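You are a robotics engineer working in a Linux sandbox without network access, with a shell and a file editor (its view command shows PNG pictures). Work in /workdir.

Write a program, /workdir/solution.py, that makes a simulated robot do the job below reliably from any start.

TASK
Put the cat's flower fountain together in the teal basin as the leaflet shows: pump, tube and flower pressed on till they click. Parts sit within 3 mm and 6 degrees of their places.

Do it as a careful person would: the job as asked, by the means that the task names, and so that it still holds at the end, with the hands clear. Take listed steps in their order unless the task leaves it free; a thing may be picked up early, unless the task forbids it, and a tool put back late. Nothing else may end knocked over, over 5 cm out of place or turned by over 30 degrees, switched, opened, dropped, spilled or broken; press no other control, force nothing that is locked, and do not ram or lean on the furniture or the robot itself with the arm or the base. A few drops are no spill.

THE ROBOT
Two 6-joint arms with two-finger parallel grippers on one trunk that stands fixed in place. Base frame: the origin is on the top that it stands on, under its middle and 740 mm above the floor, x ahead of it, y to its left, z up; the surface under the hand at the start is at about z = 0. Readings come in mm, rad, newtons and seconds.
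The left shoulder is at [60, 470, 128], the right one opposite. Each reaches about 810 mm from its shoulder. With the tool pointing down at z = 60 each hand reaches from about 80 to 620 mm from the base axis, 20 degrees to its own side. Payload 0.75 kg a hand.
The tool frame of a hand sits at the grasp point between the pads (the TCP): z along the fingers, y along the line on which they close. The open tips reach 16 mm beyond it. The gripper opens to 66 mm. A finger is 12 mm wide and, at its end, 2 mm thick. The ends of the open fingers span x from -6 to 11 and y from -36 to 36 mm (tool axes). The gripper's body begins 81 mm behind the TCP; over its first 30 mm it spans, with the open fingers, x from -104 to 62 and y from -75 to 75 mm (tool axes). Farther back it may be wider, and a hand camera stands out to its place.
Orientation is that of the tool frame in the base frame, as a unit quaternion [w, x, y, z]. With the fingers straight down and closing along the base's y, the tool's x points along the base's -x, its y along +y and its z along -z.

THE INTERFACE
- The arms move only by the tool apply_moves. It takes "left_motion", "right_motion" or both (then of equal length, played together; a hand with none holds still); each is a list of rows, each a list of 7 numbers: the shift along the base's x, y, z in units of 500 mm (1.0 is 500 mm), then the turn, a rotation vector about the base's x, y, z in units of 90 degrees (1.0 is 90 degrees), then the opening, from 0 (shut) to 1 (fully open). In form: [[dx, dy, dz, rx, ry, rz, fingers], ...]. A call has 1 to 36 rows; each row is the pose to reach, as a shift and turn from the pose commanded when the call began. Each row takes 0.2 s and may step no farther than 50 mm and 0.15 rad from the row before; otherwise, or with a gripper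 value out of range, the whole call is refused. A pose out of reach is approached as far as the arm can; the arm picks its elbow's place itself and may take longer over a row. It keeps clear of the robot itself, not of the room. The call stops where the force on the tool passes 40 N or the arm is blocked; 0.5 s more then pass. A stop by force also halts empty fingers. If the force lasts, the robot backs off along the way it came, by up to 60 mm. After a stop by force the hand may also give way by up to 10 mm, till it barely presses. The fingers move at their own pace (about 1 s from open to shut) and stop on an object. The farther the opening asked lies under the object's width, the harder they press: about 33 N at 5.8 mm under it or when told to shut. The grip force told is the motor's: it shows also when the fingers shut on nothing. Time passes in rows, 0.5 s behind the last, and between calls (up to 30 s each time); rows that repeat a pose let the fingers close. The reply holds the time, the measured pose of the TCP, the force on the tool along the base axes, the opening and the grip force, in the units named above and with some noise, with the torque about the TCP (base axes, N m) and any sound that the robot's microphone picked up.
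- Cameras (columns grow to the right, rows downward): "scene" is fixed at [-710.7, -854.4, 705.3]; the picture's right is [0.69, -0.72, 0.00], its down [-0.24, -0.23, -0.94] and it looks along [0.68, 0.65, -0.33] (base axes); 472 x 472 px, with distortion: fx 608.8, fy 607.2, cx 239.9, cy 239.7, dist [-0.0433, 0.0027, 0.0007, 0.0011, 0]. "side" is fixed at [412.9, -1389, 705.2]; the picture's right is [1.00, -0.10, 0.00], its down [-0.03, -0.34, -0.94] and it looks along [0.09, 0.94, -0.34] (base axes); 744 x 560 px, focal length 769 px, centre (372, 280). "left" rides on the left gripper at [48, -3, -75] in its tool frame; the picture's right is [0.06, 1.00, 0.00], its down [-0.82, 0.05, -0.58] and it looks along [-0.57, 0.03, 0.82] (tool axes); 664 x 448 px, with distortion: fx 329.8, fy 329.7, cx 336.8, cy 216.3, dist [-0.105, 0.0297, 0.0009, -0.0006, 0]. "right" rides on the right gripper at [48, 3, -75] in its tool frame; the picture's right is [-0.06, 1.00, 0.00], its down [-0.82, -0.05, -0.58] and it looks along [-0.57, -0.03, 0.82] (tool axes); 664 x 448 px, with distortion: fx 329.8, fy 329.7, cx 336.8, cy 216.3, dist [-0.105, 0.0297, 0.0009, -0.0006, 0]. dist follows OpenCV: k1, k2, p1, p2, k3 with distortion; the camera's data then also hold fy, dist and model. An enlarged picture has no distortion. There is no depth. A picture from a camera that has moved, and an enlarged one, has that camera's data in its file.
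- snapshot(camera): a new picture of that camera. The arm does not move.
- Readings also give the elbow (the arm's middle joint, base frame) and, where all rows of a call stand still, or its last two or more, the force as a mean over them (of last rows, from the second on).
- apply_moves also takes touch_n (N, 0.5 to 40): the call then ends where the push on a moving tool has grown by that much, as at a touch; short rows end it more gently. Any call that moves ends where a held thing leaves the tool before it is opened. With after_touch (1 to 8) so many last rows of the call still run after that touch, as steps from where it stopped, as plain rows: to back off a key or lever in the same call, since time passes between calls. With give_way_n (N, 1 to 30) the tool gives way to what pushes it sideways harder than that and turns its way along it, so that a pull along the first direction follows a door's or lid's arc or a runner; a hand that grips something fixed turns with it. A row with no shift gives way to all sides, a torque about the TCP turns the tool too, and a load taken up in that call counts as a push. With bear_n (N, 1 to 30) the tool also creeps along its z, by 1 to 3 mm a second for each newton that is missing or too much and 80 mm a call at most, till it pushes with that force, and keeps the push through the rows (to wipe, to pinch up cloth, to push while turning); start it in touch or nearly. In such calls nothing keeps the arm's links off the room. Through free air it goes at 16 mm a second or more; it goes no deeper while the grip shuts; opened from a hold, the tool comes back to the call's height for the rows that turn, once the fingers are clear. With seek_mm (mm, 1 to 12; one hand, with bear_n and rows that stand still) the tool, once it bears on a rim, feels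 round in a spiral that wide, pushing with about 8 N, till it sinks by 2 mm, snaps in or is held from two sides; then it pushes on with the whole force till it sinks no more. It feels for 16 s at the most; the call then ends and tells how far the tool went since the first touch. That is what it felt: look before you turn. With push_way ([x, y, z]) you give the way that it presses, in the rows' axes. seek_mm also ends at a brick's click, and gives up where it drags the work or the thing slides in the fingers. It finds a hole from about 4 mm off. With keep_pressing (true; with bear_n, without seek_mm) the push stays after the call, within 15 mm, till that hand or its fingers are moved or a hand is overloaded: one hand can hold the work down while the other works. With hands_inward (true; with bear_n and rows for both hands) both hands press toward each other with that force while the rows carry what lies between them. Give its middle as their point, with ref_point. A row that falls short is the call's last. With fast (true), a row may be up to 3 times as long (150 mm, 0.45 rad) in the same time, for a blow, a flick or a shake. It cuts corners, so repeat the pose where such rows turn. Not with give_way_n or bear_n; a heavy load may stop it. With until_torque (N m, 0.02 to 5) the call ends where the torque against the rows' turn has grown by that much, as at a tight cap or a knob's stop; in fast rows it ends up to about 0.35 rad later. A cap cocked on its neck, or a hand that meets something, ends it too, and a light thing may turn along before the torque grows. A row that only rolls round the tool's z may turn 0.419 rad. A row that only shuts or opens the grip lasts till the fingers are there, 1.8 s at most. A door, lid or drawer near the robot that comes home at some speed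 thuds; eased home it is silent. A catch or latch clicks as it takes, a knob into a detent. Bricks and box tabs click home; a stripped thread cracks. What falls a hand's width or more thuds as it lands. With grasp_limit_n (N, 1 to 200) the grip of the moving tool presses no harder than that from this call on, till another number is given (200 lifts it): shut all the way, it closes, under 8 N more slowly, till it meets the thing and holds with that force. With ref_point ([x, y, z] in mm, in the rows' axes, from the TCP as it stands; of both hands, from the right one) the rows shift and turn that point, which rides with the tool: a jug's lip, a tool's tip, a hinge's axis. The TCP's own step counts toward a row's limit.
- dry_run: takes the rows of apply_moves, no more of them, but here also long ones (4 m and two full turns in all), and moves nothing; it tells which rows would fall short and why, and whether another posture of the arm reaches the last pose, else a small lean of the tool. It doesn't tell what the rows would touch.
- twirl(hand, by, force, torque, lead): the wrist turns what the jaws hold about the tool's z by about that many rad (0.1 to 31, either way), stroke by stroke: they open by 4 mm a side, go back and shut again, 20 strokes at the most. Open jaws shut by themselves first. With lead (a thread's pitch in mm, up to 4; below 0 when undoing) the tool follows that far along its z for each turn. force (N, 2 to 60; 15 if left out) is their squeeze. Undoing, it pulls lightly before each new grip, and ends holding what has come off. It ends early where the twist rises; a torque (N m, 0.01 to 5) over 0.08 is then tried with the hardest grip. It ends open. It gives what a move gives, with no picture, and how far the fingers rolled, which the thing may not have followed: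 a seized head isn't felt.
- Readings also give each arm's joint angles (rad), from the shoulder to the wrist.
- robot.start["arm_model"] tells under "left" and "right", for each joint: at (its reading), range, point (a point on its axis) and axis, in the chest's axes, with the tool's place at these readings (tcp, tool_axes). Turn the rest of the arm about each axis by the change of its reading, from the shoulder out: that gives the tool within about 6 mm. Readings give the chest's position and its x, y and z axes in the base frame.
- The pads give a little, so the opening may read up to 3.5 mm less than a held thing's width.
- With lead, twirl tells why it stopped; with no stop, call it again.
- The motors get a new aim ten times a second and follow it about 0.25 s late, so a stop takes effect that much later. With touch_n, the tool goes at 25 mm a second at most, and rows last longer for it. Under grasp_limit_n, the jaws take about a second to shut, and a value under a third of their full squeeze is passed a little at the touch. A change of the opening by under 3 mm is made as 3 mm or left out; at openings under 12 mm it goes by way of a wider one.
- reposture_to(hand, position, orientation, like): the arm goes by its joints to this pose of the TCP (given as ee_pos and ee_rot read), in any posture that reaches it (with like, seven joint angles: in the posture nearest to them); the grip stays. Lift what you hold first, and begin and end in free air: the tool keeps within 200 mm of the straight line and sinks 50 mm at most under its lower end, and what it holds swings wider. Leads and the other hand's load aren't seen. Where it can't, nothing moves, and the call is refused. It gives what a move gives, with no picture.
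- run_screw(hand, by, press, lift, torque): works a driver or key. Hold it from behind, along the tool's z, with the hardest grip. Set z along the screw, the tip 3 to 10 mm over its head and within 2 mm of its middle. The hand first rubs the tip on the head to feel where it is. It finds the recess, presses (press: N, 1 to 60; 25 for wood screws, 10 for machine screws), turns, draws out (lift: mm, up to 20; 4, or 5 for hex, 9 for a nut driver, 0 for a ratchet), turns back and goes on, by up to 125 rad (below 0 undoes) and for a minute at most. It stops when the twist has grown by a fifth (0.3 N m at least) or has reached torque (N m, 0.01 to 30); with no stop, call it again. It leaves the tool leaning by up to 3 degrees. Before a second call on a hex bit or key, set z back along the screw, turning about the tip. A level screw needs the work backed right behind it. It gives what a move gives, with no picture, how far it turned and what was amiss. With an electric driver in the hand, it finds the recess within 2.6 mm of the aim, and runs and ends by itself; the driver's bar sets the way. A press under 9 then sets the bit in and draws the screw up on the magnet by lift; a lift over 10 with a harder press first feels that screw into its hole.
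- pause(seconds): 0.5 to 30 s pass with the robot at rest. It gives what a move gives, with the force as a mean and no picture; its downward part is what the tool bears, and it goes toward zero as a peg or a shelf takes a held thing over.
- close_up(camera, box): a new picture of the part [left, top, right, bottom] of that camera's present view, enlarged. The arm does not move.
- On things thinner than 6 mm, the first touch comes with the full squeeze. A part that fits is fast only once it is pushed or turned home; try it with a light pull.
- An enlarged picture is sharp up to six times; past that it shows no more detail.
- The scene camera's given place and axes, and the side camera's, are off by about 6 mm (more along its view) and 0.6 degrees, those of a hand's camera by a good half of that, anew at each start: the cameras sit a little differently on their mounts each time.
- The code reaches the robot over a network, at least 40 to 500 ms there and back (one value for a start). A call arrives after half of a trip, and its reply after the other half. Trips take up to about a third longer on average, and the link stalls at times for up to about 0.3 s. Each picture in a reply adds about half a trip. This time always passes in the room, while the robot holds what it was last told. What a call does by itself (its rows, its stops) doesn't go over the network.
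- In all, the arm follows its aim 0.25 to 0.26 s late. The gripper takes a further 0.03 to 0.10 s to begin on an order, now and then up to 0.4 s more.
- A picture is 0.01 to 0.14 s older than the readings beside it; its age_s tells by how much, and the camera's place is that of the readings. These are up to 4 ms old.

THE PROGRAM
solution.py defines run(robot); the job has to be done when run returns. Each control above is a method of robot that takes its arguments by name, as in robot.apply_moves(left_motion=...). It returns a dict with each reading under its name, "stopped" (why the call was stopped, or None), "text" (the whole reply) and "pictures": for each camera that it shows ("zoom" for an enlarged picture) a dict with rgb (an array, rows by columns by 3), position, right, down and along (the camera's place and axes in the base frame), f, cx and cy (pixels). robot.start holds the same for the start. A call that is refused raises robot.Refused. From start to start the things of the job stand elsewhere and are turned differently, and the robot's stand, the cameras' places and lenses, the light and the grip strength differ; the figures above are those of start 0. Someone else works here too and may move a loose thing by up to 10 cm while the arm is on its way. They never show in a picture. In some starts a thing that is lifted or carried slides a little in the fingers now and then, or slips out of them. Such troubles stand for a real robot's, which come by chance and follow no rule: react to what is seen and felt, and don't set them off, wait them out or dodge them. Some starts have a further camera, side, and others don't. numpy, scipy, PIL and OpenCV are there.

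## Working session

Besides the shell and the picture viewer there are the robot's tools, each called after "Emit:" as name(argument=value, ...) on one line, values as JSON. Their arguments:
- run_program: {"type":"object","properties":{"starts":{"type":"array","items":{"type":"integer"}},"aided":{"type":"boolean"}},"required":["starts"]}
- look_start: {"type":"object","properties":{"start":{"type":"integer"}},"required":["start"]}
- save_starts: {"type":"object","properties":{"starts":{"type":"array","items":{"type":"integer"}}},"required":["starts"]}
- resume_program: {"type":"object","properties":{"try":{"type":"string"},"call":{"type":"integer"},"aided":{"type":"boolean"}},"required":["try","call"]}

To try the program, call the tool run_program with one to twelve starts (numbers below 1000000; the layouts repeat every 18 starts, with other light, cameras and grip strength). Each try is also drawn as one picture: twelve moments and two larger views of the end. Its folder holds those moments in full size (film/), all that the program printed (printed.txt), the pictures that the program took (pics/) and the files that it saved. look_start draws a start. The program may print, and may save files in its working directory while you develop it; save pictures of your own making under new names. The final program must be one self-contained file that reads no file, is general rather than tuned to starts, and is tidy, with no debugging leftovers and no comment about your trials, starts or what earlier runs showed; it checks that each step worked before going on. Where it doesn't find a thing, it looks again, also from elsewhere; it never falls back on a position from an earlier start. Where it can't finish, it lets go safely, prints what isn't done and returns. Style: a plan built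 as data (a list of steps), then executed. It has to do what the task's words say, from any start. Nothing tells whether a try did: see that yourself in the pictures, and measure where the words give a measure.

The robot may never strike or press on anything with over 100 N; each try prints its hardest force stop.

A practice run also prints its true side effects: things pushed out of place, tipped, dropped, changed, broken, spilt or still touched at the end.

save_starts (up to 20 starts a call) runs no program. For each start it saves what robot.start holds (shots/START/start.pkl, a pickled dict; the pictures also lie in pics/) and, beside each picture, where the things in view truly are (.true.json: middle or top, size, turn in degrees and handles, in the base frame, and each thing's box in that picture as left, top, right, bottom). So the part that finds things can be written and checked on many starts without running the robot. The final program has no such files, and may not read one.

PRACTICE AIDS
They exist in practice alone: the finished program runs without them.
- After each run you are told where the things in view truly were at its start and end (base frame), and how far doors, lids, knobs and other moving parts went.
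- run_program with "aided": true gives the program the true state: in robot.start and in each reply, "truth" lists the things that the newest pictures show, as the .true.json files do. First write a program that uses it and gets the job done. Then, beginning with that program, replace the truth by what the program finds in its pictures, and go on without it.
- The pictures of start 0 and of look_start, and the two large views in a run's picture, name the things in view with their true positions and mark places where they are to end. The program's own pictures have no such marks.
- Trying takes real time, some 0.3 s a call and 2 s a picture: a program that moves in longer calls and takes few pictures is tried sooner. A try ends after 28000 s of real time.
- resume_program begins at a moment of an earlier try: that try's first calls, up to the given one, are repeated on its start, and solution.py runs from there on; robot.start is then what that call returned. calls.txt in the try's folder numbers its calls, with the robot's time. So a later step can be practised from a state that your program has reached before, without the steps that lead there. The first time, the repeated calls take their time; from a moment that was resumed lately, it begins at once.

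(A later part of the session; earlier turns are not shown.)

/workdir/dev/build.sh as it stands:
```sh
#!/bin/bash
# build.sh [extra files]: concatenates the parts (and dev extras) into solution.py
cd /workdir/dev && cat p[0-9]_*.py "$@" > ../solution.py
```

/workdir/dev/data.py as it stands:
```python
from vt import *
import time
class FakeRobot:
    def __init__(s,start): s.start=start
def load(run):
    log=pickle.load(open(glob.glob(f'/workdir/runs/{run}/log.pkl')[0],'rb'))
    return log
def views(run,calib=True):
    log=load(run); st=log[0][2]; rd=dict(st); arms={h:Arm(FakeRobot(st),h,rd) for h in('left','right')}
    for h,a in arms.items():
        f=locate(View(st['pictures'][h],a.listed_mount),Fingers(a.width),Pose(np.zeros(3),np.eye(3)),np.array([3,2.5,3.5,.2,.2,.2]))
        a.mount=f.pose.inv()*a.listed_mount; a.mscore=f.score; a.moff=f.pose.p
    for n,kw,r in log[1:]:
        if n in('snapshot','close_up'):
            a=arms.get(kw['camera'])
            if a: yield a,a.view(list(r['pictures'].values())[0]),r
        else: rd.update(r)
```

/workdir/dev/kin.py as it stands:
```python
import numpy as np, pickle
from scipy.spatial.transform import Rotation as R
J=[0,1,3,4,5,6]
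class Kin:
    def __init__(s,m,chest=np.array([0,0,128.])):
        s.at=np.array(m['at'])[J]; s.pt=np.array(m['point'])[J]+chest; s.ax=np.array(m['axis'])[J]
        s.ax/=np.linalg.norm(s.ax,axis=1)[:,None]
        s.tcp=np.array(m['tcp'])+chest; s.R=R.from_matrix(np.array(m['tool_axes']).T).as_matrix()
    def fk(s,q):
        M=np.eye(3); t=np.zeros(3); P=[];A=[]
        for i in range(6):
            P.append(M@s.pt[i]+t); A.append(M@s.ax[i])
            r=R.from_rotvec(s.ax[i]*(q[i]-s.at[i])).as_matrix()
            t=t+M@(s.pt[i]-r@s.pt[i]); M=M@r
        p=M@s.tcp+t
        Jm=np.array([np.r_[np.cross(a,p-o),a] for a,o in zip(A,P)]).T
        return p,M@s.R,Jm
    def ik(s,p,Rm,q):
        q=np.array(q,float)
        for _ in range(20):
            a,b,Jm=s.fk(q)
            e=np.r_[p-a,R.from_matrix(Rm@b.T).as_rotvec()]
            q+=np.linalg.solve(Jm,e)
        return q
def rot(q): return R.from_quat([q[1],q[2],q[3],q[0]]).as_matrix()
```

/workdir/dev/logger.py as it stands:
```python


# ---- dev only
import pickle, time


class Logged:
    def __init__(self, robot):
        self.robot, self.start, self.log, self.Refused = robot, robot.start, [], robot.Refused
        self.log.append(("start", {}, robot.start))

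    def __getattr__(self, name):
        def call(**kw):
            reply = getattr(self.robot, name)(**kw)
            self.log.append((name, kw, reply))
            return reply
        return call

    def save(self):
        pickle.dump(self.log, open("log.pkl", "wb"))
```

```bash
cd /workdir && head -c 900 runs/008_start4/calls.txt; ls runs/008_start4/film | head -20
```

```text
1 1.9 s apply_moves
2 3.2 s pause
3 3.4 s snapshot
4 3.8 s close_up
5 4.2 s close_up
6 4.6 s close_up
7 5.0 s close_up
8 5.4 s close_up
9 6.9 s apply_moves
10 8.2 s pause
11 8.4 s snapshot
12 8.8 s close_up
13 9.2 s close_up
14 9.7 s close_up
15 10.1 s close_up
16 10.4 s close_up
17 11.9 s apply_moves
18 13.2 s pause
19 13.5 s snapshot
20 13.8 s close_up
21 14.2 s close_up
22 14.7 s close_up
23 15.1 s close_up
24 15.4 s close_up
25 17.8 s apply_moves
26 19.0 s pause
27 19.3 s snapshot
28 19.7 s close_up
29 21.2 s apply_moves
30 22.4 s pause
31 22.7 s snapshot
32 23.1 s close_up
33 24.6 s apply_moves
34 25.9 s pause
35 26.2 s snapshot
36 26.6 s close_up
37 28.7 s apply_moves
38 29.9 s pause
39 30.2 s snapshot
40 30.6 s close_up
41 32.1 s apply_moves
42 33.4 s pause
43 33.6 s snapshot
44 34.0 s close_up
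45 35.5 s apply_moves
46 36.8 s pause
47 37.0 s snapshot
48 37.4 s close_up
49 39.5 s a00_0s.png
01_10s.png
02_15s.png
03_27s.png
04_37s.png
05_43s.png
06_54s.png
07_59s.png
08_70s.png
09_81s.png
10_86s.png
11_93s.png
```

```bash
cd /workdir; ls; ls dev; cat dev/build.sh; wc -l dev/p*.py
```

```text
dev
pics
runs
shots
show_truth.py
solution.py
start0
an1.py
an2.py
an3.py
an4.py
an5.py
an6.py
b2.py
b3.py
base0.py
build.sh
bundle.py
data.py
dims.py
exp1.py
exp2.py
exp3.py
exp4.py
exp5.py
exp6.py
fing.py
fing2.py
fing3.py
kin.py
logger.py
mont.py
p0_head.py
p1_shapes.py
p2_view.py
p3_arm.py
sh2.py
sh3.py
sh4.py
sh5.py
shapes0.py
t1.py
t2.py
t3.py
vt.py
#!/bin/bash
# build.sh [extra files]: concatenates the parts (and dev extras) into solution.py
cd /workdir/dev && cat p[0-9]_*.py "$@" > ../solution.py
   62 dev/p0_head.py
  151 dev/p1_shapes.py
  196 dev/p2_view.py
  141 dev/p3_arm.py
  550 total
```

```bash
cd /workdir/dev; cat p0_head.py p1_shapes.py
```

```text
"""Assemble the cat's flower fountain with two arms, guided by the hand cameras."""
from collections import namedtuple

import cv2
import numpy as np
from scipy.spatial.transform import Rotation

X, Y, Z = np.eye(3)
DOWN = np.diag([-1.0, 1.0, -1.0])   # tool axes with the fingers straight down


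# ---------------------------------------------------------------- geometry

def unit(v):
    return v / np.linalg.norm(v, axis=-1, keepdims=True)


def turn(rotvec):
    return Rotation.from_rotvec(rotvec).as_matrix()


def rotvec(matrix):
    return Rotation.from_matrix(matrix).as_rotvec()


def swing(a, b):
    """The shortest turn that takes direction a to direction b."""
    axis = np.cross(a, b)
    return turn(axis / max(np.linalg.norm(axis), 1e-12) * angle(a, b))


def angle(a, b):
    return np.arctan2(np.linalg.norm(np.cross(a, b)), a @ b)


def across(v, axis):
    """The part of v at right angles to the axis."""
    return v - (v @ axis) * axis


class Pose(namedtuple("Pose", "p R")):
    """A place in mm and a set of axes (the columns of R)."""

    def at(self, points):
        return np.asarray(points, float) @ self.R.T + self.p

    def local(self, points):
        return (np.asarray(points, float) - self.p) @ self.R

    def __mul__(self, other):
        return Pose(self.at(other.p), self.R @ other.R)

    def inv(self):
        return Pose(-self.p @ self.R, self.R.T)

    def shifted(self, by):
        return Pose(self.p + by, self.R)

    @property
    def axis(self):
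        return self.R[:, 2]


# ---------------------------------------------------------------- the parts' shapes

def circle(radius, z, x=0.0, y=0.0, lobes=0.0):
    """Points round a level circle; with lobes, round eight petals that deep."""
    a = np.linspace(0, 2 * np.pi, int(20 * radius) + 1)
    r = radius - lobes * (1 - np.abs(np.cos(4 * a)))
    return np.c_[x + r * np.cos(a), y + r * np.sin(a), np.full(len(a), z)]


def line(a, b):
    return np.linspace(a, b, int(3 * np.linalg.norm(np.subtract(a, b))) + 2)


class Shape:
    """A turned part and the edges that show on it.

    section: its outline as (radius, height); circles: its edges round the axis, as rows of
    close points; walls: (radius, bottom, top) of its cylinders; marks: its other edges;
    repeat: how often these look the same in a full turn.
    """

    def __init__(self, section, circles, walls, marks=(), repeat=0):
        self.section = np.array(section, float)
        self.curves, self.walls, self.repeat = [*circles, *marks], walls, repeat
        self.plain = Shape(section, circles, walls) if marks else self
        self.radius, self.height = self.section.max(axis=0)

    def edges(self, eye, gap):
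        """Points on the edges seen from the eye (own axes), their tangents and edge numbers."""
        points, tangents = [], []
        for curve in self.curves:
            stride = int(np.clip(gap * 3, 1, max(len(curve) // 6, 1)))
            pick = np.arange(stride // 2, len(curve) - 1, stride)
            points.append(curve[pick])
            tangents.append(unit(curve[pick + 1] - curve[np.maximum(pick - 1, 0)]))
        for r, z0, z1 in self.walls:
            away = np.hypot(eye[0], eye[1])
            n = max(2, int((z1 - z0) / gap * away / np.linalg.norm(eye))) if away > 1.2 * r else 0
            z = z0 + (np.arange(n) + 0.5) * (z1 - z0) / max(n, 1)
            for side in (-1, 1):
                a = np.arctan2(eye[1], eye[0]) + side * np.arccos(min(1, r / max(away, 1e-6)))
                points.append(np.c_[np.full(n, r * np.cos(a)), np.full(n, r * np.sin(a)), z])
                tangents.append(np.tile(Z, (n, 1)))
        number = np.concatenate([np.full(len(p), i) for i, p in enumerate(points)])
        points, tangents = np.vstack(points), np.vstack(tangents)
        free = ~self.hides(points, eye, 2.5)
        return points[free], tangents[free], number[free]

    def hides(self, points, eye, skin=0.5):
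        """Whether the part stands between each point and the eye (own axes)."""
        ray = eye - points
        reach = np.linalg.norm(ray, axis=1)
        ray = ray / reach[:, None]
        dd = ray[:, 0] ** 2 + ray[:, 1] ** 2
        pd = points[:, 0] * ray[:, 0] + points[:, 1] * ray[:, 1]
        pp = points[:, 0] ** 2 + points[:, 1] ** 2
        hit = np.zeros(len(points), bool)
        with np.errstate(divide="ignore", invalid="ignore"):
            for (r0, z0), (r1, z1) in zip(self.section, self.section[1:]):
                if z0 == z1:
                    t = (z0 - points[:, 2]) / ray[:, 2]
                    rr = pp + 2 * pd * t + dd * t * t
                    hit |= (t > 0.2 * skin) & (t < reach) & ((rr - r0 * r0) * (rr - r1 * r1) <= 0)
                    continue
                slope = (r1 - r0) / (z1 - z0)
                u, v = r0 + slope * (points[:, 2] - z0), slope * ray[:, 2]
                a, b, c = dd - v * v, pd - u * v, pp - u * u
                root = np.sqrt(b * b - a * c)
                for t in ((-b - root) / a, (-b + root) / a):
                    z = points[:, 2] + t * ray[:, 2]
                    hit |= (t > 0.2 * skin) & (t < reach) & ((z - z0) * (z - z1) <= 0)
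        return hit


RING = 43.0   # how far the dish's two pod rings lie from its middle
SHAPES = {
    "basin": Shape(
        [(0, 0), (79.75, 0), (79.75, 60.5), (78.25, 62), (75.25, 62), (73.75, 60.5), (73.75, 8), (22.6, 8),
         (22.6, 15), (20.7, 15), (19.5, 13.8), (19.5, 8), (0, 8)],
        [circle(79.6, 1), circle(79.75, 60.5), circle(78.25, 62), circle(75.25, 62), circle(73.75, 60.5),
         circle(73.75, 8), circle(22.6, 15), circle(20.7, 15), circle(19.5, 13.8), circle(19.5, 8)],
        [(79.75, 0, 60.5)]),
    "pump": Shape(
        [(0, 0), (18.2, 0), (19, 0.8), (19, 28.5), (17.5, 30), (5, 30), (5, 42.5), (3.5, 44), (0, 44)],
        [circle(19, 0.8), circle(19, 28.5), circle(17.5, 30), circle(5, 42.5), circle(3.5, 44)]
        + [circle(19.1, z + side) for z in (11.6, 15.6, 19.6) for side in (-0.8, 0.8)],
        [(19, 0.8, 28.5), (5, 30, 42.5)]),
    "collar": Shape(
        [(21.2, 0), (28, 0), (28, 21.5), (27.5, 22), (21.2, 22), (19.7, 20.5), (19.7, 1.2), (21.2, 0)],
        [circle(28, 0.4), circle(27.8, 21.8), circle(21.2, 22), circle(19.7, 20.5), circle(19.7, 1.2)],
        [(28, 0, 21.5)]),
    "tube": Shape(
        [(5.4, 0), (7.5, 0), (8.5, 1), (8.5, 67), (7.5, 68), (6.4, 68), (5.4, 67), (5.4, 0)],
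        [circle(8.5, 1), circle(8.5, 67), circle(7.5, 68), circle(6.4, 68), circle(5.4, 67)],
        [(8.5, 1, 67)]),
    "dish": Shape(
        [(9.2, 0), (72.2, 0), (72.2, 16), (79.75, 16), (79.75, 18.3), (69.2, 18.3), (69.2, 3), (14, 3),
         (14, 19.7), (9.2, 19.7), (9.2, 0)],
        [circle(79.75, 18.3), circle(79.75, 16), circle(69.2, 18.3), circle(69.2, 3), circle(72.2, 0.3),
         circle(14, 3), circle(14, 19.7), circle(9.2, 19.7)],
        [(14, 3, 19.7), (72.2, 0, 16)],
        [circle(r, z, x) for x in (-RING, RING) for r, z in ((20.7, 6), (23.35, 6.8))], repeat=2),
    "pod": Shape(
        [(0, 0), (19, 0), (20, 1), (20, 13), (19, 14), (0, 14)],
        [circle(20, 1), circle(20.1, 4), circle(20.1, 10), circle(20, 13), circle(19, 14)],
        [(20, 1, 13)]),
    "disc": Shape(
        [(9.3, 0), (69, 0), (69, 3), (79.75, 3), (79.75, 5.4), (79.2, 6), (15, 6), (15, 25.7), (9.3, 25.7),
         (9.3, 0)],
        [circle(79.7, 5.6), circle(15, 6), circle(15, 25.7), circle(9.3, 25.7)],
        [(15, 6, 25.7)],
        [circle(2.55, 6.2, 62.7 * np.cos(a), 62.7 * np.sin(a)) for a in np.arange(24) * np.pi / 12], repeat=24),
    "flower": Shape(
        [(8.7, 0), (13, 0), (13, 15.7), (25, 15.7), (23, 17.8), (11, 17.8), (11, 27.8), (7, 32), (0, 32)],
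        [circle(11, 17.8), circle(11, 27.8), circle(7.05, 32)],
        [(11, 17.8, 27.8)],
        [circle(29.3, 15.8, lobes=6.3), circle(28.3, 17.9, lobes=6.05)], repeat=8),
}

TIP = np.array([2.5, 0.0, 16.0])   # the middle between the fingertips, in tool axes


class Fingers:
    """The two fingers as the hand's own camera sees them, at a given opening."""

    def __init__(self, width):
        outer, top, under = np.array([(7.4, 1.9, 16), (7.4, 0, 16), (-2.5, 0, 16)])
        back, belly = np.array([(0.198, 0.443, -1), (-0.359, 0.101, -1)])
        lines = [line(outer + back, outer + 36 * back), line(top - X, under + X),
                 line(under + 2 * belly, under + 40 * belly)]
        knuckle, root = outer + 40 * back, under + 75 * belly
        corners = [under, top, outer, knuckle, knuckle + (3, 20, 0), knuckle + (3, 90, 0), root + 110 * Y, root]
        border = np.vstack([np.linspace(a, b, 12) for a, b in zip(corners, corners[1:] + corners[:1])])
        sides = [np.array([1, side, 1]) for side in (-1, 1)]
        self.curves = [(c + Y * width / 2) * side for side in sides for c in lines]
        self.borders = [(border + Y * width / 2) * side for side in sides]

    def edges(self, eye, gap):
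        picks = [c[::2] for c in self.curves]
        return (np.vstack(picks), np.vstack([np.tile(unit(c[1] - c[0]), (len(c), 1)) for c in picks]),
                np.concatenate([np.full(len(c), i) for i, c in enumerate(picks)]))

    def cover(self, view, tool):
        """Mark the part of the picture that the fingers fill."""
        margin = int(4 + 2.0 * view.scale(tool.p))
        for border in self.borders:
            polygon = [np.clip(view.project(tool.at(border)), -20000, 20000).astype(np.int32)]
            cv2.fillPoly(view.covered, polygon, 1)
            cv2.polylines(view.covered, polygon, True, 1, margin)
```

```bash
cd /workdir/dev; cat p2_view.py
```

```text
# ---------------------------------------------------------------- pictures and edge fitting

def camera_pose(pic):
    axes = np.array([pic["right"], pic["down"], pic["along"]], float).T
    return Pose(np.array(pic["position"], float), Rotation.from_matrix(axes).as_matrix())


class View:
    """A picture with its camera, and the things known to block its sight."""

    def __init__(self, pic, camera=None):
        self.camera = camera or camera_pose(pic)
        self.rgb = np.asarray(pic["rgb"])[:, :, :3]
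        self.size = np.array(self.rgb.shape[1::-1])
        self.f = np.array([pic["f"], pic.get("fy") or pic["f"]], float)
        self.centre = np.array([pic["cx"], pic["cy"]], float) - 0.5
        dist = pic.get("dist")
        self.dist = np.zeros(4) if dist is None else np.array(dist, float)[:4]
        self.tone = np.log(self.rgb.astype(np.float32) + 25) * 100
        self.covered = np.zeros(self.rgb.shape[:2], np.uint8)
        self.blockers = []
        self.maps = {}

    def project(self, points):
        v = self.camera.local(points)
        depth = np.maximum(v[..., 2], 1e-3)
        x, y = v[..., 0] / depth, v[..., 1] / depth
        k1, k2, p1, p2 = self.dist
        rr = np.minimum(x * x + y * y, 4)
        gain = 1 + k1 * rr + k2 * rr * rr
        u = x * gain + 2 * p1 * x * y + p2 * (rr + 2 * x * x)
        w = y * gain + p1 * (rr + 2 * y * y) + 2 * p2 * x * y
        return np.stack([u, w], axis=-1) * self.f + self.centre

    def ray(self, pixels):
        matrix = np.array([[self.f[0], 0, self.centre[0]], [0, self.f[1], self.centre[1]], [0, 0, 1]])
        xy = cv2.undistortPoints(np.array(pixels, float).reshape(-1, 1, 2), matrix, self.dist)[:, 0]
        return unit(np.c_[xy, np.ones(len(xy))] @ self.camera.R.T)

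    def scale(self, point):
        """Pixels per mm at a point."""
        return self.f[0] / max(self.camera.local(point)[2], 30.0)

    def shows(self, pixels):
        inside = ((pixels > 3) & (pixels < self.size - 4)).all(axis=-1)
        return inside & (self.read(self.covered, pixels) == 0)

    def read(self, image, pixels):
        index = np.clip(np.rint(pixels), 0, self.size - 1).astype(int)
        return image[index[..., 1], index[..., 0]]

    def blocked(self, points):
        hidden = np.zeros(len(points), bool)
        for shape, pose in self.blockers:
            hidden |= shape.hides(pose.local(points), pose.local(self.camera.p))
        return hidden

    def outline(self, shape, pose, gap=4.0, anywhere=False):
        """The shape's edge points in sight: own points, pixels, normals and edge numbers."""
        gap = max(gap / self.scale(pose.p), 0.5)
        own, tangents, number = shape.edges(pose.local(self.camera.p), gap)
        points = pose.at(own)
        pixels = self.project(points)
        along = self.project(pose.at(own + 0.05 * tangents)) - pixels
        normals = np.c_[along[:, 1], -along[:, 0]] / (np.linalg.norm(along, axis=1)[:, None] + 1e-12)
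        keep = (anywhere | self.shows(pixels)) & ~self.blocked(points)
        return own[keep], pixels[keep], normals[keep], number[keep]

    def contrast(self, pixels, normals, reach):
        """Edge strength along each normal, in half-pixel steps out to either side."""
        steps = np.arange(-2 * reach - 6, 2 * reach + 7) / 2
        side = np.c_[-normals[:, 1], normals[:, 0]]
        total = 0
        for k in (-2, -1, 0, 1, 2):
            grid = (pixels + k * side)[:, None] + steps[None, :, None] * normals[:, None]
            total = total + cv2.remap(self.tone, grid.astype(np.float32), None, cv2.INTER_LINEAR,
                                      borderMode=cv2.BORDER_REPLICATE) / 5
        slope = cv2.sepFilter2D(total, -1, SLOPE, np.ones(1, np.float32))
        return steps[5:-5], np.sqrt((slope[:, 5:-5] ** 2).mean(axis=2))

    def nearest_edges(self, pixels, normals, spread):
        """For each point the offset of the likeliest edge along its normal, and its clearness."""
        steps, strength = self.contrast(pixels, normals, int(np.ceil(2.5 * spread)))
        left, mid, right = strength[:, :-2], strength[:, 1:-1], strength[:, 2:]
        clear = np.where((mid >= left) & (mid > right), mid ** 2 / (mid ** 2 + FAINT ** 2), 0)
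        best = np.argmax(clear * np.exp(-0.5 * (steps[1:-1] / spread) ** 2), axis=1)
        rows = np.arange(len(best))
        a, b, c = left[rows, best], mid[rows, best], right[rows, best]
        fine = np.clip(0.5 * (a - c) / np.minimum(a - 2 * b + c, -1e-6), -0.5, 0.5)
        return steps[1:-1][best] + 0.5 * fine, clear[rows, best]


_taps = np.arange(-5, 6) / 2
SLOPE = (_taps * np.exp(-0.5 * (_taps / 0.7) ** 2)).astype(np.float32)
SLOPE /= SLOPE @ _taps.astype(np.float32)
FAINT = 3.0   # the edge strength that counts half

Fit = namedtuple("Fit", "pose score seen doubt")


def refine(view, shape, pose, loose, prior=None, spread=1.5):
    """Fit a shape's edges to the picture.

    loose: how far the prior pose may be off, along and about its own axes (mm, degrees).
    """
    prior = prior or pose
    frame = np.kron(np.eye(2), prior.R.T) / np.r_[loose[:3], np.radians(loose[3:])][:, None]
    scale = view.scale(pose.p)
    for span in np.r_[np.geomspace(spread, 0.3, 5), 0.3]:
        own, pixels, normals, _ = view.outline(shape, pose)
        if len(own) < 6:
            return Fit(pose, 0.0, 0.0, np.inf)
        width = max(span * scale, 0.9)
        offset, clear = view.nearest_edges(pixels, normals, width)
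        arm = own @ pose.R.T
        grad = np.stack([((view.project(arm + pose.p + 0.01 * e) - pixels) * normals).sum(1) / 0.01
                         for e in np.eye(3)], axis=1)
        rows = np.c_[grad, np.cross(arm, grad)]
        noise = max(0.35, 0.1 * scale) * np.sqrt(max(len(own), 30) / 30)
        back = np.r_[prior.p - pose.p, rotvec(prior.R @ pose.R.T)]
        step = np.zeros(6)
        for _ in range(4):
            weight = clear / (noise * (1 + ((offset - rows @ step) / (0.8 * width)) ** 2)) ** 2
            info = rows.T @ (rows * weight[:, None]) + frame.T @ frame
            step = np.linalg.solve(info, rows.T @ (weight * offset) + frame.T @ frame @ back)
        pose = Pose(pose.p + step[:3], turn(step[3:]) @ pose.R)
    agree = clear * np.exp(-0.5 * (offset / max(0.9, 0.35 * scale)) ** 2)
    return Fit(pose, agree.mean(), len(own) * max(4 / scale, 0.5), np.sqrt(np.diag(np.linalg.inv(info))))


def edge_maps(view, slack):
    """For eight directions: how clear an edge lies within slack pixels of each pixel."""
    if slack not in view.maps:
        smooth = cv2.GaussianBlur(view.tone, (0, 0), 0.9)
        gx, gy = (cv2.Sobel(smooth, -1, i, 1 - i, scale=1 / 8) for i in (1, 0))
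        xx, xy, yy = (gx * gx).mean(2), (gx * gy).mean(2), (gy * gy).mean(2)
        disc = cv2.getStructuringElement(cv2.MORPH_ELLIPSE, (2 * slack + 1,) * 2)
        maps = []
        for a in np.arange(8) * np.pi / 4:
            power = np.maximum((xx - yy) * np.cos(a) + 2 * xy * np.sin(a) - 0.6 * (xx + yy), 0) * 2.5
            clear = (power / (power + (1.5 * FAINT) ** 2)).astype(np.float32)
            maps.append(cv2.GaussianBlur(cv2.dilate(clear, disc), (0, 0), 0.5 + 0.5 * slack))
        view.maps[slack] = np.stack(maps)
    return view.maps[slack]


def template(view, shape, pose):
    """Up to 150 edge points (own axes) with their directions in the picture, in eighths."""
    own, _, normals, _ = view.outline(shape, pose, gap=4.0, anywhere=True)
    pick = np.unique(np.linspace(0, len(own) - 1, min(len(own), 150)).astype(int))
    return own[pick], np.rint(np.arctan2(normals[pick, 1], normals[pick, 0]) * 8 / np.pi).astype(int) % 8


def match(view, points, ways, slack):
    """For each row of points, how well the picture's edges agree with them."""
    pixels = view.project(points)
    index = np.clip(np.rint(pixels), 0, view.size - 1).astype(int)
    shown = view.shows(pixels)
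    agree = edge_maps(view, slack)[ways, index[..., 1], index[..., 0]]
    return (agree * shown).sum(-1) / (shown.sum(-1) + 0.15 * len(ways) + 1)


def locate(view, shape, guess, loose):
    """Search ever more finely about the guess, then fit from the best few poses found."""
    own, ways = template(view, shape, guess)
    if view.shows(view.project(guess.at(own))).sum() < 6:
        return Fit(guess, 0.0, 0.0, np.inf)
    spread = np.r_[loose[:3], np.radians(loose[3:])]

    def points(trials):
        spins = turn(trials[:, 3:] * spread[3:])
        return guess.at(own @ spins.transpose(0, 2, 1) + trials[:, None, :3] * spread[:3])

    drift = (view.project(points(0.01 * np.eye(6))) - view.project(guess.at(own))).reshape(6, -1) / 0.01
    sway, modes = np.linalg.eigh(drift @ drift.T / len(own))
    coarse = 2.0
    while np.prod(np.sqrt(1 + 4 * sway / coarse ** 2)) > 1000:
        coarse *= 1.15
    dice = np.random.default_rng(0)
    best = np.zeros((1, 6))
    for grain in [None, *np.geomspace(coarse, 1.2, 4)]:
        steps = dice.normal(size=(1000 if grain else 2500, 6))
        if grain:
            steps = 0.7 * (steps / np.sqrt(1 + sway / grain ** 2)) @ modes.T
        trials = np.vstack([best, best[np.arange(len(steps)) % len(best)] + steps])
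        slack = int(np.clip(round(0.6 * (grain or coarse)), 1, 8))
        score = match(view, points(trials), ways, slack) - 0.004 * (trials ** 2).sum(1)
        best = []
        while len(best) < 12 and np.isfinite(score).any():
            best.append(trials[np.argmax(score)])
            score[((trials - best[-1]) @ modes) ** 2 @ sway < (grain or coarse) ** 2] = -np.inf
        best = np.array(best)
    fits = [refine(view, shape, guess * Pose(trial[:3], turn(trial[3:])), loose, guess,
                   max(0.6, 2.5 / view.scale(guess.p))) for trial in best[:3] * spread]
    return max(fits, key=lambda fit: fit.score - 0.004 * np.sum((guess.local(fit.pose.p) / loose[:3]) ** 2))
```

```bash
cd /workdir/dev; cat p3_arm.py logger.py data.py vt.py mont.py; cat exp6.py
```

```text
# ---------------------------------------------------------------- one arm

JOINTS = [0, 1, 3, 4, 5, 6]   # the entries of the joint readings that are real joints
STIFFNESS = np.array([250.0, 250.0, 300.0, 65.0, 65.0, 65.0])   # of the joints, N m per rad
WIDEST = 66.0


def heading(v):
    return np.arctan2(v[1], v[0])


def facing(yaw, lean=0.0):
    """Tool axes with the camera looking along the yaw and the fingers leaning that way."""
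    return turn(Z * yaw) @ turn(-Y * np.radians(lean)) @ DOWN


def between(a, b, stride):
    """Poses from a (left out) to b, in steps of at most stride mm."""
    spin = rotvec(b.R @ a.R.T)
    count = int(max(np.linalg.norm(b.p - a.p) / stride, np.linalg.norm(spin) / 0.12)) + 1
    return [Pose(a.p + (b.p - a.p) * k / count, turn(spin * k / count) @ a.R) for k in range(1, count + 1)]


class Arm:
    """An arm with its hand and camera.

    Its poses are the tool's places as read, with the axes set true by what the camera saw.
    """

    def __init__(self, robot, side, readings):
        self.robot, self.side, self.readings = robot, side, readings
        self.model = robot.start["arm_model"][side]
        self.shoulder = np.add(self.model["point"][1], readings["chest position"])
        self.skew = np.eye(3)   # the turn from the read axes to the true ones, in the arm's plane
        self.aim = self.read()
        self.opening = WIDEST
        self.lens = robot.start["pictures"][side]
        self.mount = self.listed_mount = self.aim.inv() * camera_pose(self.lens)

    def reading(self, name):
        return np.array(self.readings[f"{self.side}_{name}"], float)

    def read(self):
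        w, x, y, z = self.reading("ee_rot")
        return Pose(self.reading("ee_pos"), Rotation.from_quat([x, y, z, w]).as_matrix())

    def plane(self, point):
        """Axes that point away from the shoulder, across the arm and up."""
        return turn(Z * heading(point - self.shoulder))

    def true(self, pose):
        plane = self.plane(pose.p)
        return Pose(pose.p, plane @ self.skew @ plane.T @ pose.R)

    def raw(self, pose):
        plane = self.plane(pose.p)
        return Pose(pose.p, plane @ self.skew.T @ plane.T @ pose.R)

    def correct(self, by):
        """Turn the axes that are taken for true."""
        plane = self.plane(self.tool.p)
        self.skew = plane.T @ by @ plane @ self.skew

    @property
    def tool(self):
        return self.true(self.read())

    @property
    def width(self):
        return float(self.reading("width"))

    def stretch(self, pose):
        """The distance from the shoulder to the wrist with the tool at that pose."""
        wrist = np.linalg.norm(np.subtract(self.model["tcp"], self.model["point"][5]))
        return np.linalg.norm(pose.at(-wrist * Z) - self.shoulder)

    def jacobian(self):
        """The tool's shift (mm) and turn for each joint's turn, as the arm stands."""
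        link, joints = Pose(np.zeros(3), np.eye(3)), []
        for i in JOINTS:
            point, axis = np.array(self.model["point"][i]), unit(np.array(self.model["axis"][i]))
            joints.append((link.at(point), link.R @ axis))
            spin = turn(axis * (self.reading("joint angles")[i] - self.model["at"][i]))
            link = link * Pose(point - spin @ point, spin)
        tcp = link.at(self.model["tcp"])
        return np.array([np.r_[np.cross(axis, tcp - point), axis] for point, axis in joints]).T

    def play(self, poses, **options):
        """Command a row for each pose (read axes). Returns why the arm stopped, or None."""
        for first in range(0, len(poses), 36):
            batch = poses[first:first + 36]
            rows = [np.r_[(pose.p - self.aim.p) / 500, rotvec(pose.R @ self.aim.R.T) * 2 / np.pi,
                          self.opening / WIDEST].tolist() for pose in batch]
            self.readings.update(self.robot.apply_moves(**{self.side + "_motion": rows}, **options))
            if self.readings["stopped"]:
                self.aim = self.read()
                return self.readings["stopped"]
            self.aim = batch[-1]
        return None

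    def move(self, *goals, stride=30.0, **options):
        """Go through the goals in straight lines."""
        poses = [self.aim]
        for goal in goals:
            poses += between(poses[-1], self.raw(goal), stride)
        return self.play(poses[1:], **options)

    def settle(self, goal, within=0.8, tries=4):
        """Come to rest at the goal.

        The joints stick, so each try takes the same run-up from above and makes up for the last miss.
        """
        goal = self.raw(goal)
        for _ in range(tries):
            start = goal.shifted(self.plane(goal.p) @ (-8, 10, 30))
            if self.play(between(self.aim, start, 25) + [start] + between(start, goal, 7)):
                return False
            rest = self.read()
            askew = np.degrees(np.linalg.norm(rotvec(rest.R @ goal.R.T))) > 0.8
            self.aim = Pose(rest.p, rest.R if askew else goal.R)
            miss = rest.p - goal.p
            if np.hypot(*miss[:2]) < within and abs(miss[2]) < 2 * within and not askew:
                return True
        return False

    def grip(self, opening, **options):
        self.opening = float(np.clip(opening, 0, WIDEST))
        self.play([self.aim] * 3, **options)

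    def view(self, pic):
        """The picture with its camera set true and the fingers marked."""
        tool = self.true(camera_pose(pic) * self.listed_mount.inv())
        view = View(pic, tool * self.mount)
        view.tool = tool
        Fingers(self.width).cover(view, tool)
        return view

    def look(self):
        return self.view(self.robot.snapshot(camera=self.side)["pictures"][self.side])


# ---- dev only
import pickle, time


class Logged:
    def __init__(self, robot):
        self.robot, self.start, self.log, self.Refused = robot, robot.start, [], robot.Refused
        self.log.append(("start", {}, robot.start))

    def __getattr__(self, name):
        def call(**kw):
            reply = getattr(self.robot, name)(**kw)
            self.log.append((name, kw, reply))
            return reply
        return call

    def save(self):
        pickle.dump(self.log, open("log.pkl", "wb"))
from vt import *
import time
class FakeRobot:
    def __init__(s,start): s.start=start
def load(run):
    log=pickle.load(open(glob.glob(f'/workdir/runs/{run}/log.pkl')[0],'rb'))
    return log
def views(run,calib=True):
    log=load(run); st=log[0][2]; rd=dict(st); arms={h:Arm(FakeRobot(st),h,rd) for h in('left','right')}
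    for h,a in arms.items():
        f=locate(View(st['pictures'][h],a.listed_mount),Fingers(a.width),Pose(np.zeros(3),np.eye(3)),np.array([3,2.5,3.5,.2,.2,.2]))
        a.mount=f.pose.inv()*a.listed_mount; a.mscore=f.score; a.moff=f.pose.p
    for n,kw,r in log[1:]:
        if n in('snapshot','close_up'):
            a=arms.get(kw['camera'])
            if a: yield a,a.view(list(r['pictures'].values())[0]),r
        else: rd.update(r)
import sys,pickle,json,glob
sys.path.insert(0,'/workdir/dev')
import numpy as np
np.set_printoptions(suppress=True,linewidth=200,precision=2)
for f in sorted(glob.glob('/workdir/dev/p[0-9]_*.py')): exec(compile(open(f).read(),f,'exec'))
from mont import mont
def draw(view,items,k=1,crop=None):
    im=cv2.resize(view.rgb,None,fx=k,fy=k,interpolation=cv2.INTER_CUBIC)
    allp=[]
    for n,(shape,pose) in enumerate(items):
        own,px,nr,num=view.outline(shape,pose,gap=6)
        allp.append(px)
        for u,v in px: cv2.circle(im,(int(((u+.5)*k-.5)*8),int(((v+.5)*k-.5)*8)),6,[(255,0,0),(255,0,255),(0,255,0)][n%3],-1,cv2.LINE_AA,3)
    if crop is not None and len(np.vstack(allp)):
        a=np.vstack(allp); lo=np.maximum(a.min(0)-crop,0)*k; hi=(a.max(0)+crop)*k
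        im=im[int(lo[1]):int(hi[1]),int(lo[0]):int(hi[0])]
    return im
def truth(s):
    th={}
    for f in sorted(glob.glob(f'/workdir/shots/{s}/pics/*.true.json')):
        for t in json.load(open(f))['things']: th[(t['name'],tuple(t['centre']))]=t
    return list(th.values())
SHORT={'fountain basin':'basin','foam collar':'collar','filter dish':'dish','charcoal pod':'pod','drinking disc':'disc','fountain pump':'pump','riser tube':'tube','flower spout':'flower'}
def tposes(things):
    return [(SHORT[t['name']],Pose(np.array([t['centre'][0],t['centre'][1],t['foot_top_z'][0]],float),turn(Z*np.radians(t['yaw'])))) for t in things if t['name'] in SHORT]
import sys,glob
from PIL import Image, ImageDraw
import numpy as np
def mont(ims,out,cols=3,w=500,labels=None):
    ims=[Image.fromarray(i) if isinstance(i,np.ndarray) else i for i in ims]
    h=max(int(i.size[1]*w/i.size[0]) for i in ims)
    W=Image.new('RGB',(cols*w,h*((len(ims)+cols-1)//cols)))
    for k,i in enumerate(ims):
        j=i.convert('RGB').resize((w,int(i.size[1]*w/i.size[0])),Image.LANCZOS)
        if labels: ImageDraw.Draw(j).text((3,3),str(labels[k]),fill=(255,0,255))
        W.paste(j,((k%cols)*w,(k//cols)*h))
    W.save(out)
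if __name__=='__main__':
    cols,w=int(sys.argv[1]),int(sys.argv[2]); fs=sys.argv[3:]
    mont([Image.open(f) for f in fs],'/tmp/m.png',cols,w,[f.split('/')[-1] for f in fs])


def run(robot):
    robot = Logged(robot)
    readings = dict(robot.start)
    arms = [Arm(robot, s, readings) for s in ("left", "right")]
    T = {t["name"]: np.array(t["centre"]) for t in robot.start["truth"]}
    for arm, names in zip(arms, (["filter dish", "riser tube", "fountain pump", "foam collar"], ["drinking disc", "flower spout", "charcoal pod"])):
        for n in names:
            c = T[n]; P = arm.plane(c); yaw = heading(P[:, 0]); big = n in ("filter dish", "drinking disc")
            for off, lean in (((5, 0, 130), 0), ((-60, 0, 115), 15), ((-110 if big else -80, 0, 95), 35)):
                arm.move(Pose(c * [1, 1, 0] + P @ off + [0, 0, 15 * (n == "riser tube")], facing(yaw, lean))); robot.pause(seconds=0.5); v = arm.look()
                pts = ((0, 0, 0), (0, 55, 0), (0, -55, 0), (-70, 0, 0), (70, 0, 0)) if big else ((0, 0, 0),)
                for pt in pts:
                    u, w = v.project(c + P @ pt)
                    b = int(v.scale(c) * (42 if n == "riser tube" else 40)); a = int(b * 1.48)
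                    u, w = np.clip(u, a, 664 - a), np.clip(w, b, 448 - b)
                    robot.close_up(camera=arm.side, box=[int(u - a), int(w - b), int(u - a) + 2 * a, int(w - b) + 2 * b])
        arm.move(Pose(np.array([280, 300 * np.sign(arm.shoulder[1]), 230.]), DOWN))
    robot.save()
```

```bash
cd /workdir; ls runs; ls shots; cat dev/t3.py; cat dev/an3.py | head -80
```

```text
002_start0
003_start0
004_start8
005_start0
006_start1
006_start12
006_start16
006_start2
006_start3
006_start4
006_start5
006_start6
006_start7
006_start9
007_start4
008_start4
0
1
10
11
12
13
14
15
16
17
2
3
4
5
6
7
8
9
from data import *
SW={'basin':[(77,62),(50,8),(79.75,40)],'pump':[(12,30)],'collar':[(24.5,22),(28,11)],'tube':[(8.5,50),(8.5,25)],'dish':[(74.5,18.3),(45,3)],'pod':[(10,14)],'disc':[(40,6),(72,6)],'flower':[(4,32),(18,17.8)]}
R={}
for s in (1,2,3,4,5,6,7,9,12,16):
    T=tposes(truth(s))
    for k,(a,v,r) in enumerate(views(f'006_start{s}')):
        if k not in (1,4): continue
        med=np.median(v.tone[:150].reshape(-1,3),0)/100
        for n,g in T:
            if n!='basin' and np.sign(g.p[1]-T[0][1].p[1])!=np.sign(a.shoulder[1]): continue
            f=locate(v,SHAPES[n],g,np.array([14,14,6,3,3,3]))
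            row=[f.score,f.seen,*(f.pose.p-g.p)]
            for rr,z in SW[n]+[(SHAPES[n].radius+10,0)]:
                P=circle(rr,z)[::7]; ok=~SHAPES[n].hides(P,f.pose.local(v.camera.p),2.5); px=v.project(f.pose.at(P[ok])); px=px[v.shows(px)]
                c=np.median(v.read(v.tone,px),0)/100 if len(px) else np.full(3,np.nan)
                row+=[c[1]-c[0],c[2]-c[1],c.mean()-med.mean()]
            R.setdefault(n,[]).append(row)
        R.setdefault('med',[]).append([med[1]-med[0],med[2]-med[1],med.mean()])
for n,r in R.items():
    r=np.array(r); print(n); print(' min',np.nanmin(r,0)); print(' med',np.nanmedian(r,0)); print(' max',np.nanmax(r,0))
from vt import *
from kin import rot,Kin,J
class Rig:
    def __init__(s,items): s.items=items
    def edges(s,eye,gap):
        P=[];T=[];N=[];o=0
        for i,(n,p) in enumerate(s.items):
            a,t,k=SHAPES[n].edges(p.local(eye),gap); a=p.at(a); ok=np.ones(len(a),bool)
            for j,(m,q) in enumerate(s.items):
                if j!=i and m=='basin': ok&=~SHAPES[m].hides(q.local(a),q.local(eye))
            P.append(a[ok]);T.append((t@p.R.T)[ok]);N.append(k[ok]+100*i)
        return np.vstack(P),np.vstack(T),np.concatenate(N)
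def mounts(st):
    M={}
    for h in('left','right'):
        tool=Pose(np.array(st[h+'_ee_pos']),rot(st[h+'_ee_rot'])); nom=tool.inv()*camera_pose(st['pictures'][h])
        f=locate([View(st['pictures'][h],nom)],Fingers(st[h+'_width']),Pose(np.zeros(3),np.eye(3)),np.array([3,2.5,3.5,.2,.2,.2]))
        M[h]=(nom,f.pose.inv()*nom); print(h,f.pose.p,f.score)
    return M
if __name__=='__main__':
  out=[]
  for run,s in(('003_start0',0),('004_start8',8)):
    st=pickle.load(open(f'/workdir/shots/{s}/start.pkl','rb')); log=pickle.load(open(f'/workdir/runs/{run}/log.pkl','rb')); M=mounts(st)
    items=tposes(truth(s)); ims=[]
    for t,r,c in log:
        if t=='move': last=r; continue
        h=list(r['pictures'])[0]
        if h=='zoom' or t=='fing': continue
        tool=camera_pose(r['pictures'][h])*M[h][0].inv(); v=View(r['pictures'][h],tool*M[h][1]); Fingers(66).cover(v,tool)
        o=tool.p*[1,1,0]; rig=Rig([(n,p.shifted(-o)) for n,p in items]); g=Pose(o,np.eye(3))
        f=locate([v],rig,g,np.array([6,6,5,3,3,3.]),starts=3); f=refine([v],rig,f.pose,np.array([20,20,20,9,9,9.]),g)
        true=g*f.pose.inv()*tool
        print(h,tool.p.round(0),'dp',true.p-tool.p,'drot',np.degrees(rotvec(true.R@tool.R.T)),'%.2f'%f.score)
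        out.append((s,h,np.array(last[h+'_joint angles'])[J],tool,true,f.score))
  pickle.dump([(a,b,c,tuple(d),tuple(e),f) for a,b,c,d,e,f in out],open('/tmp/err.pkl','wb'))
```

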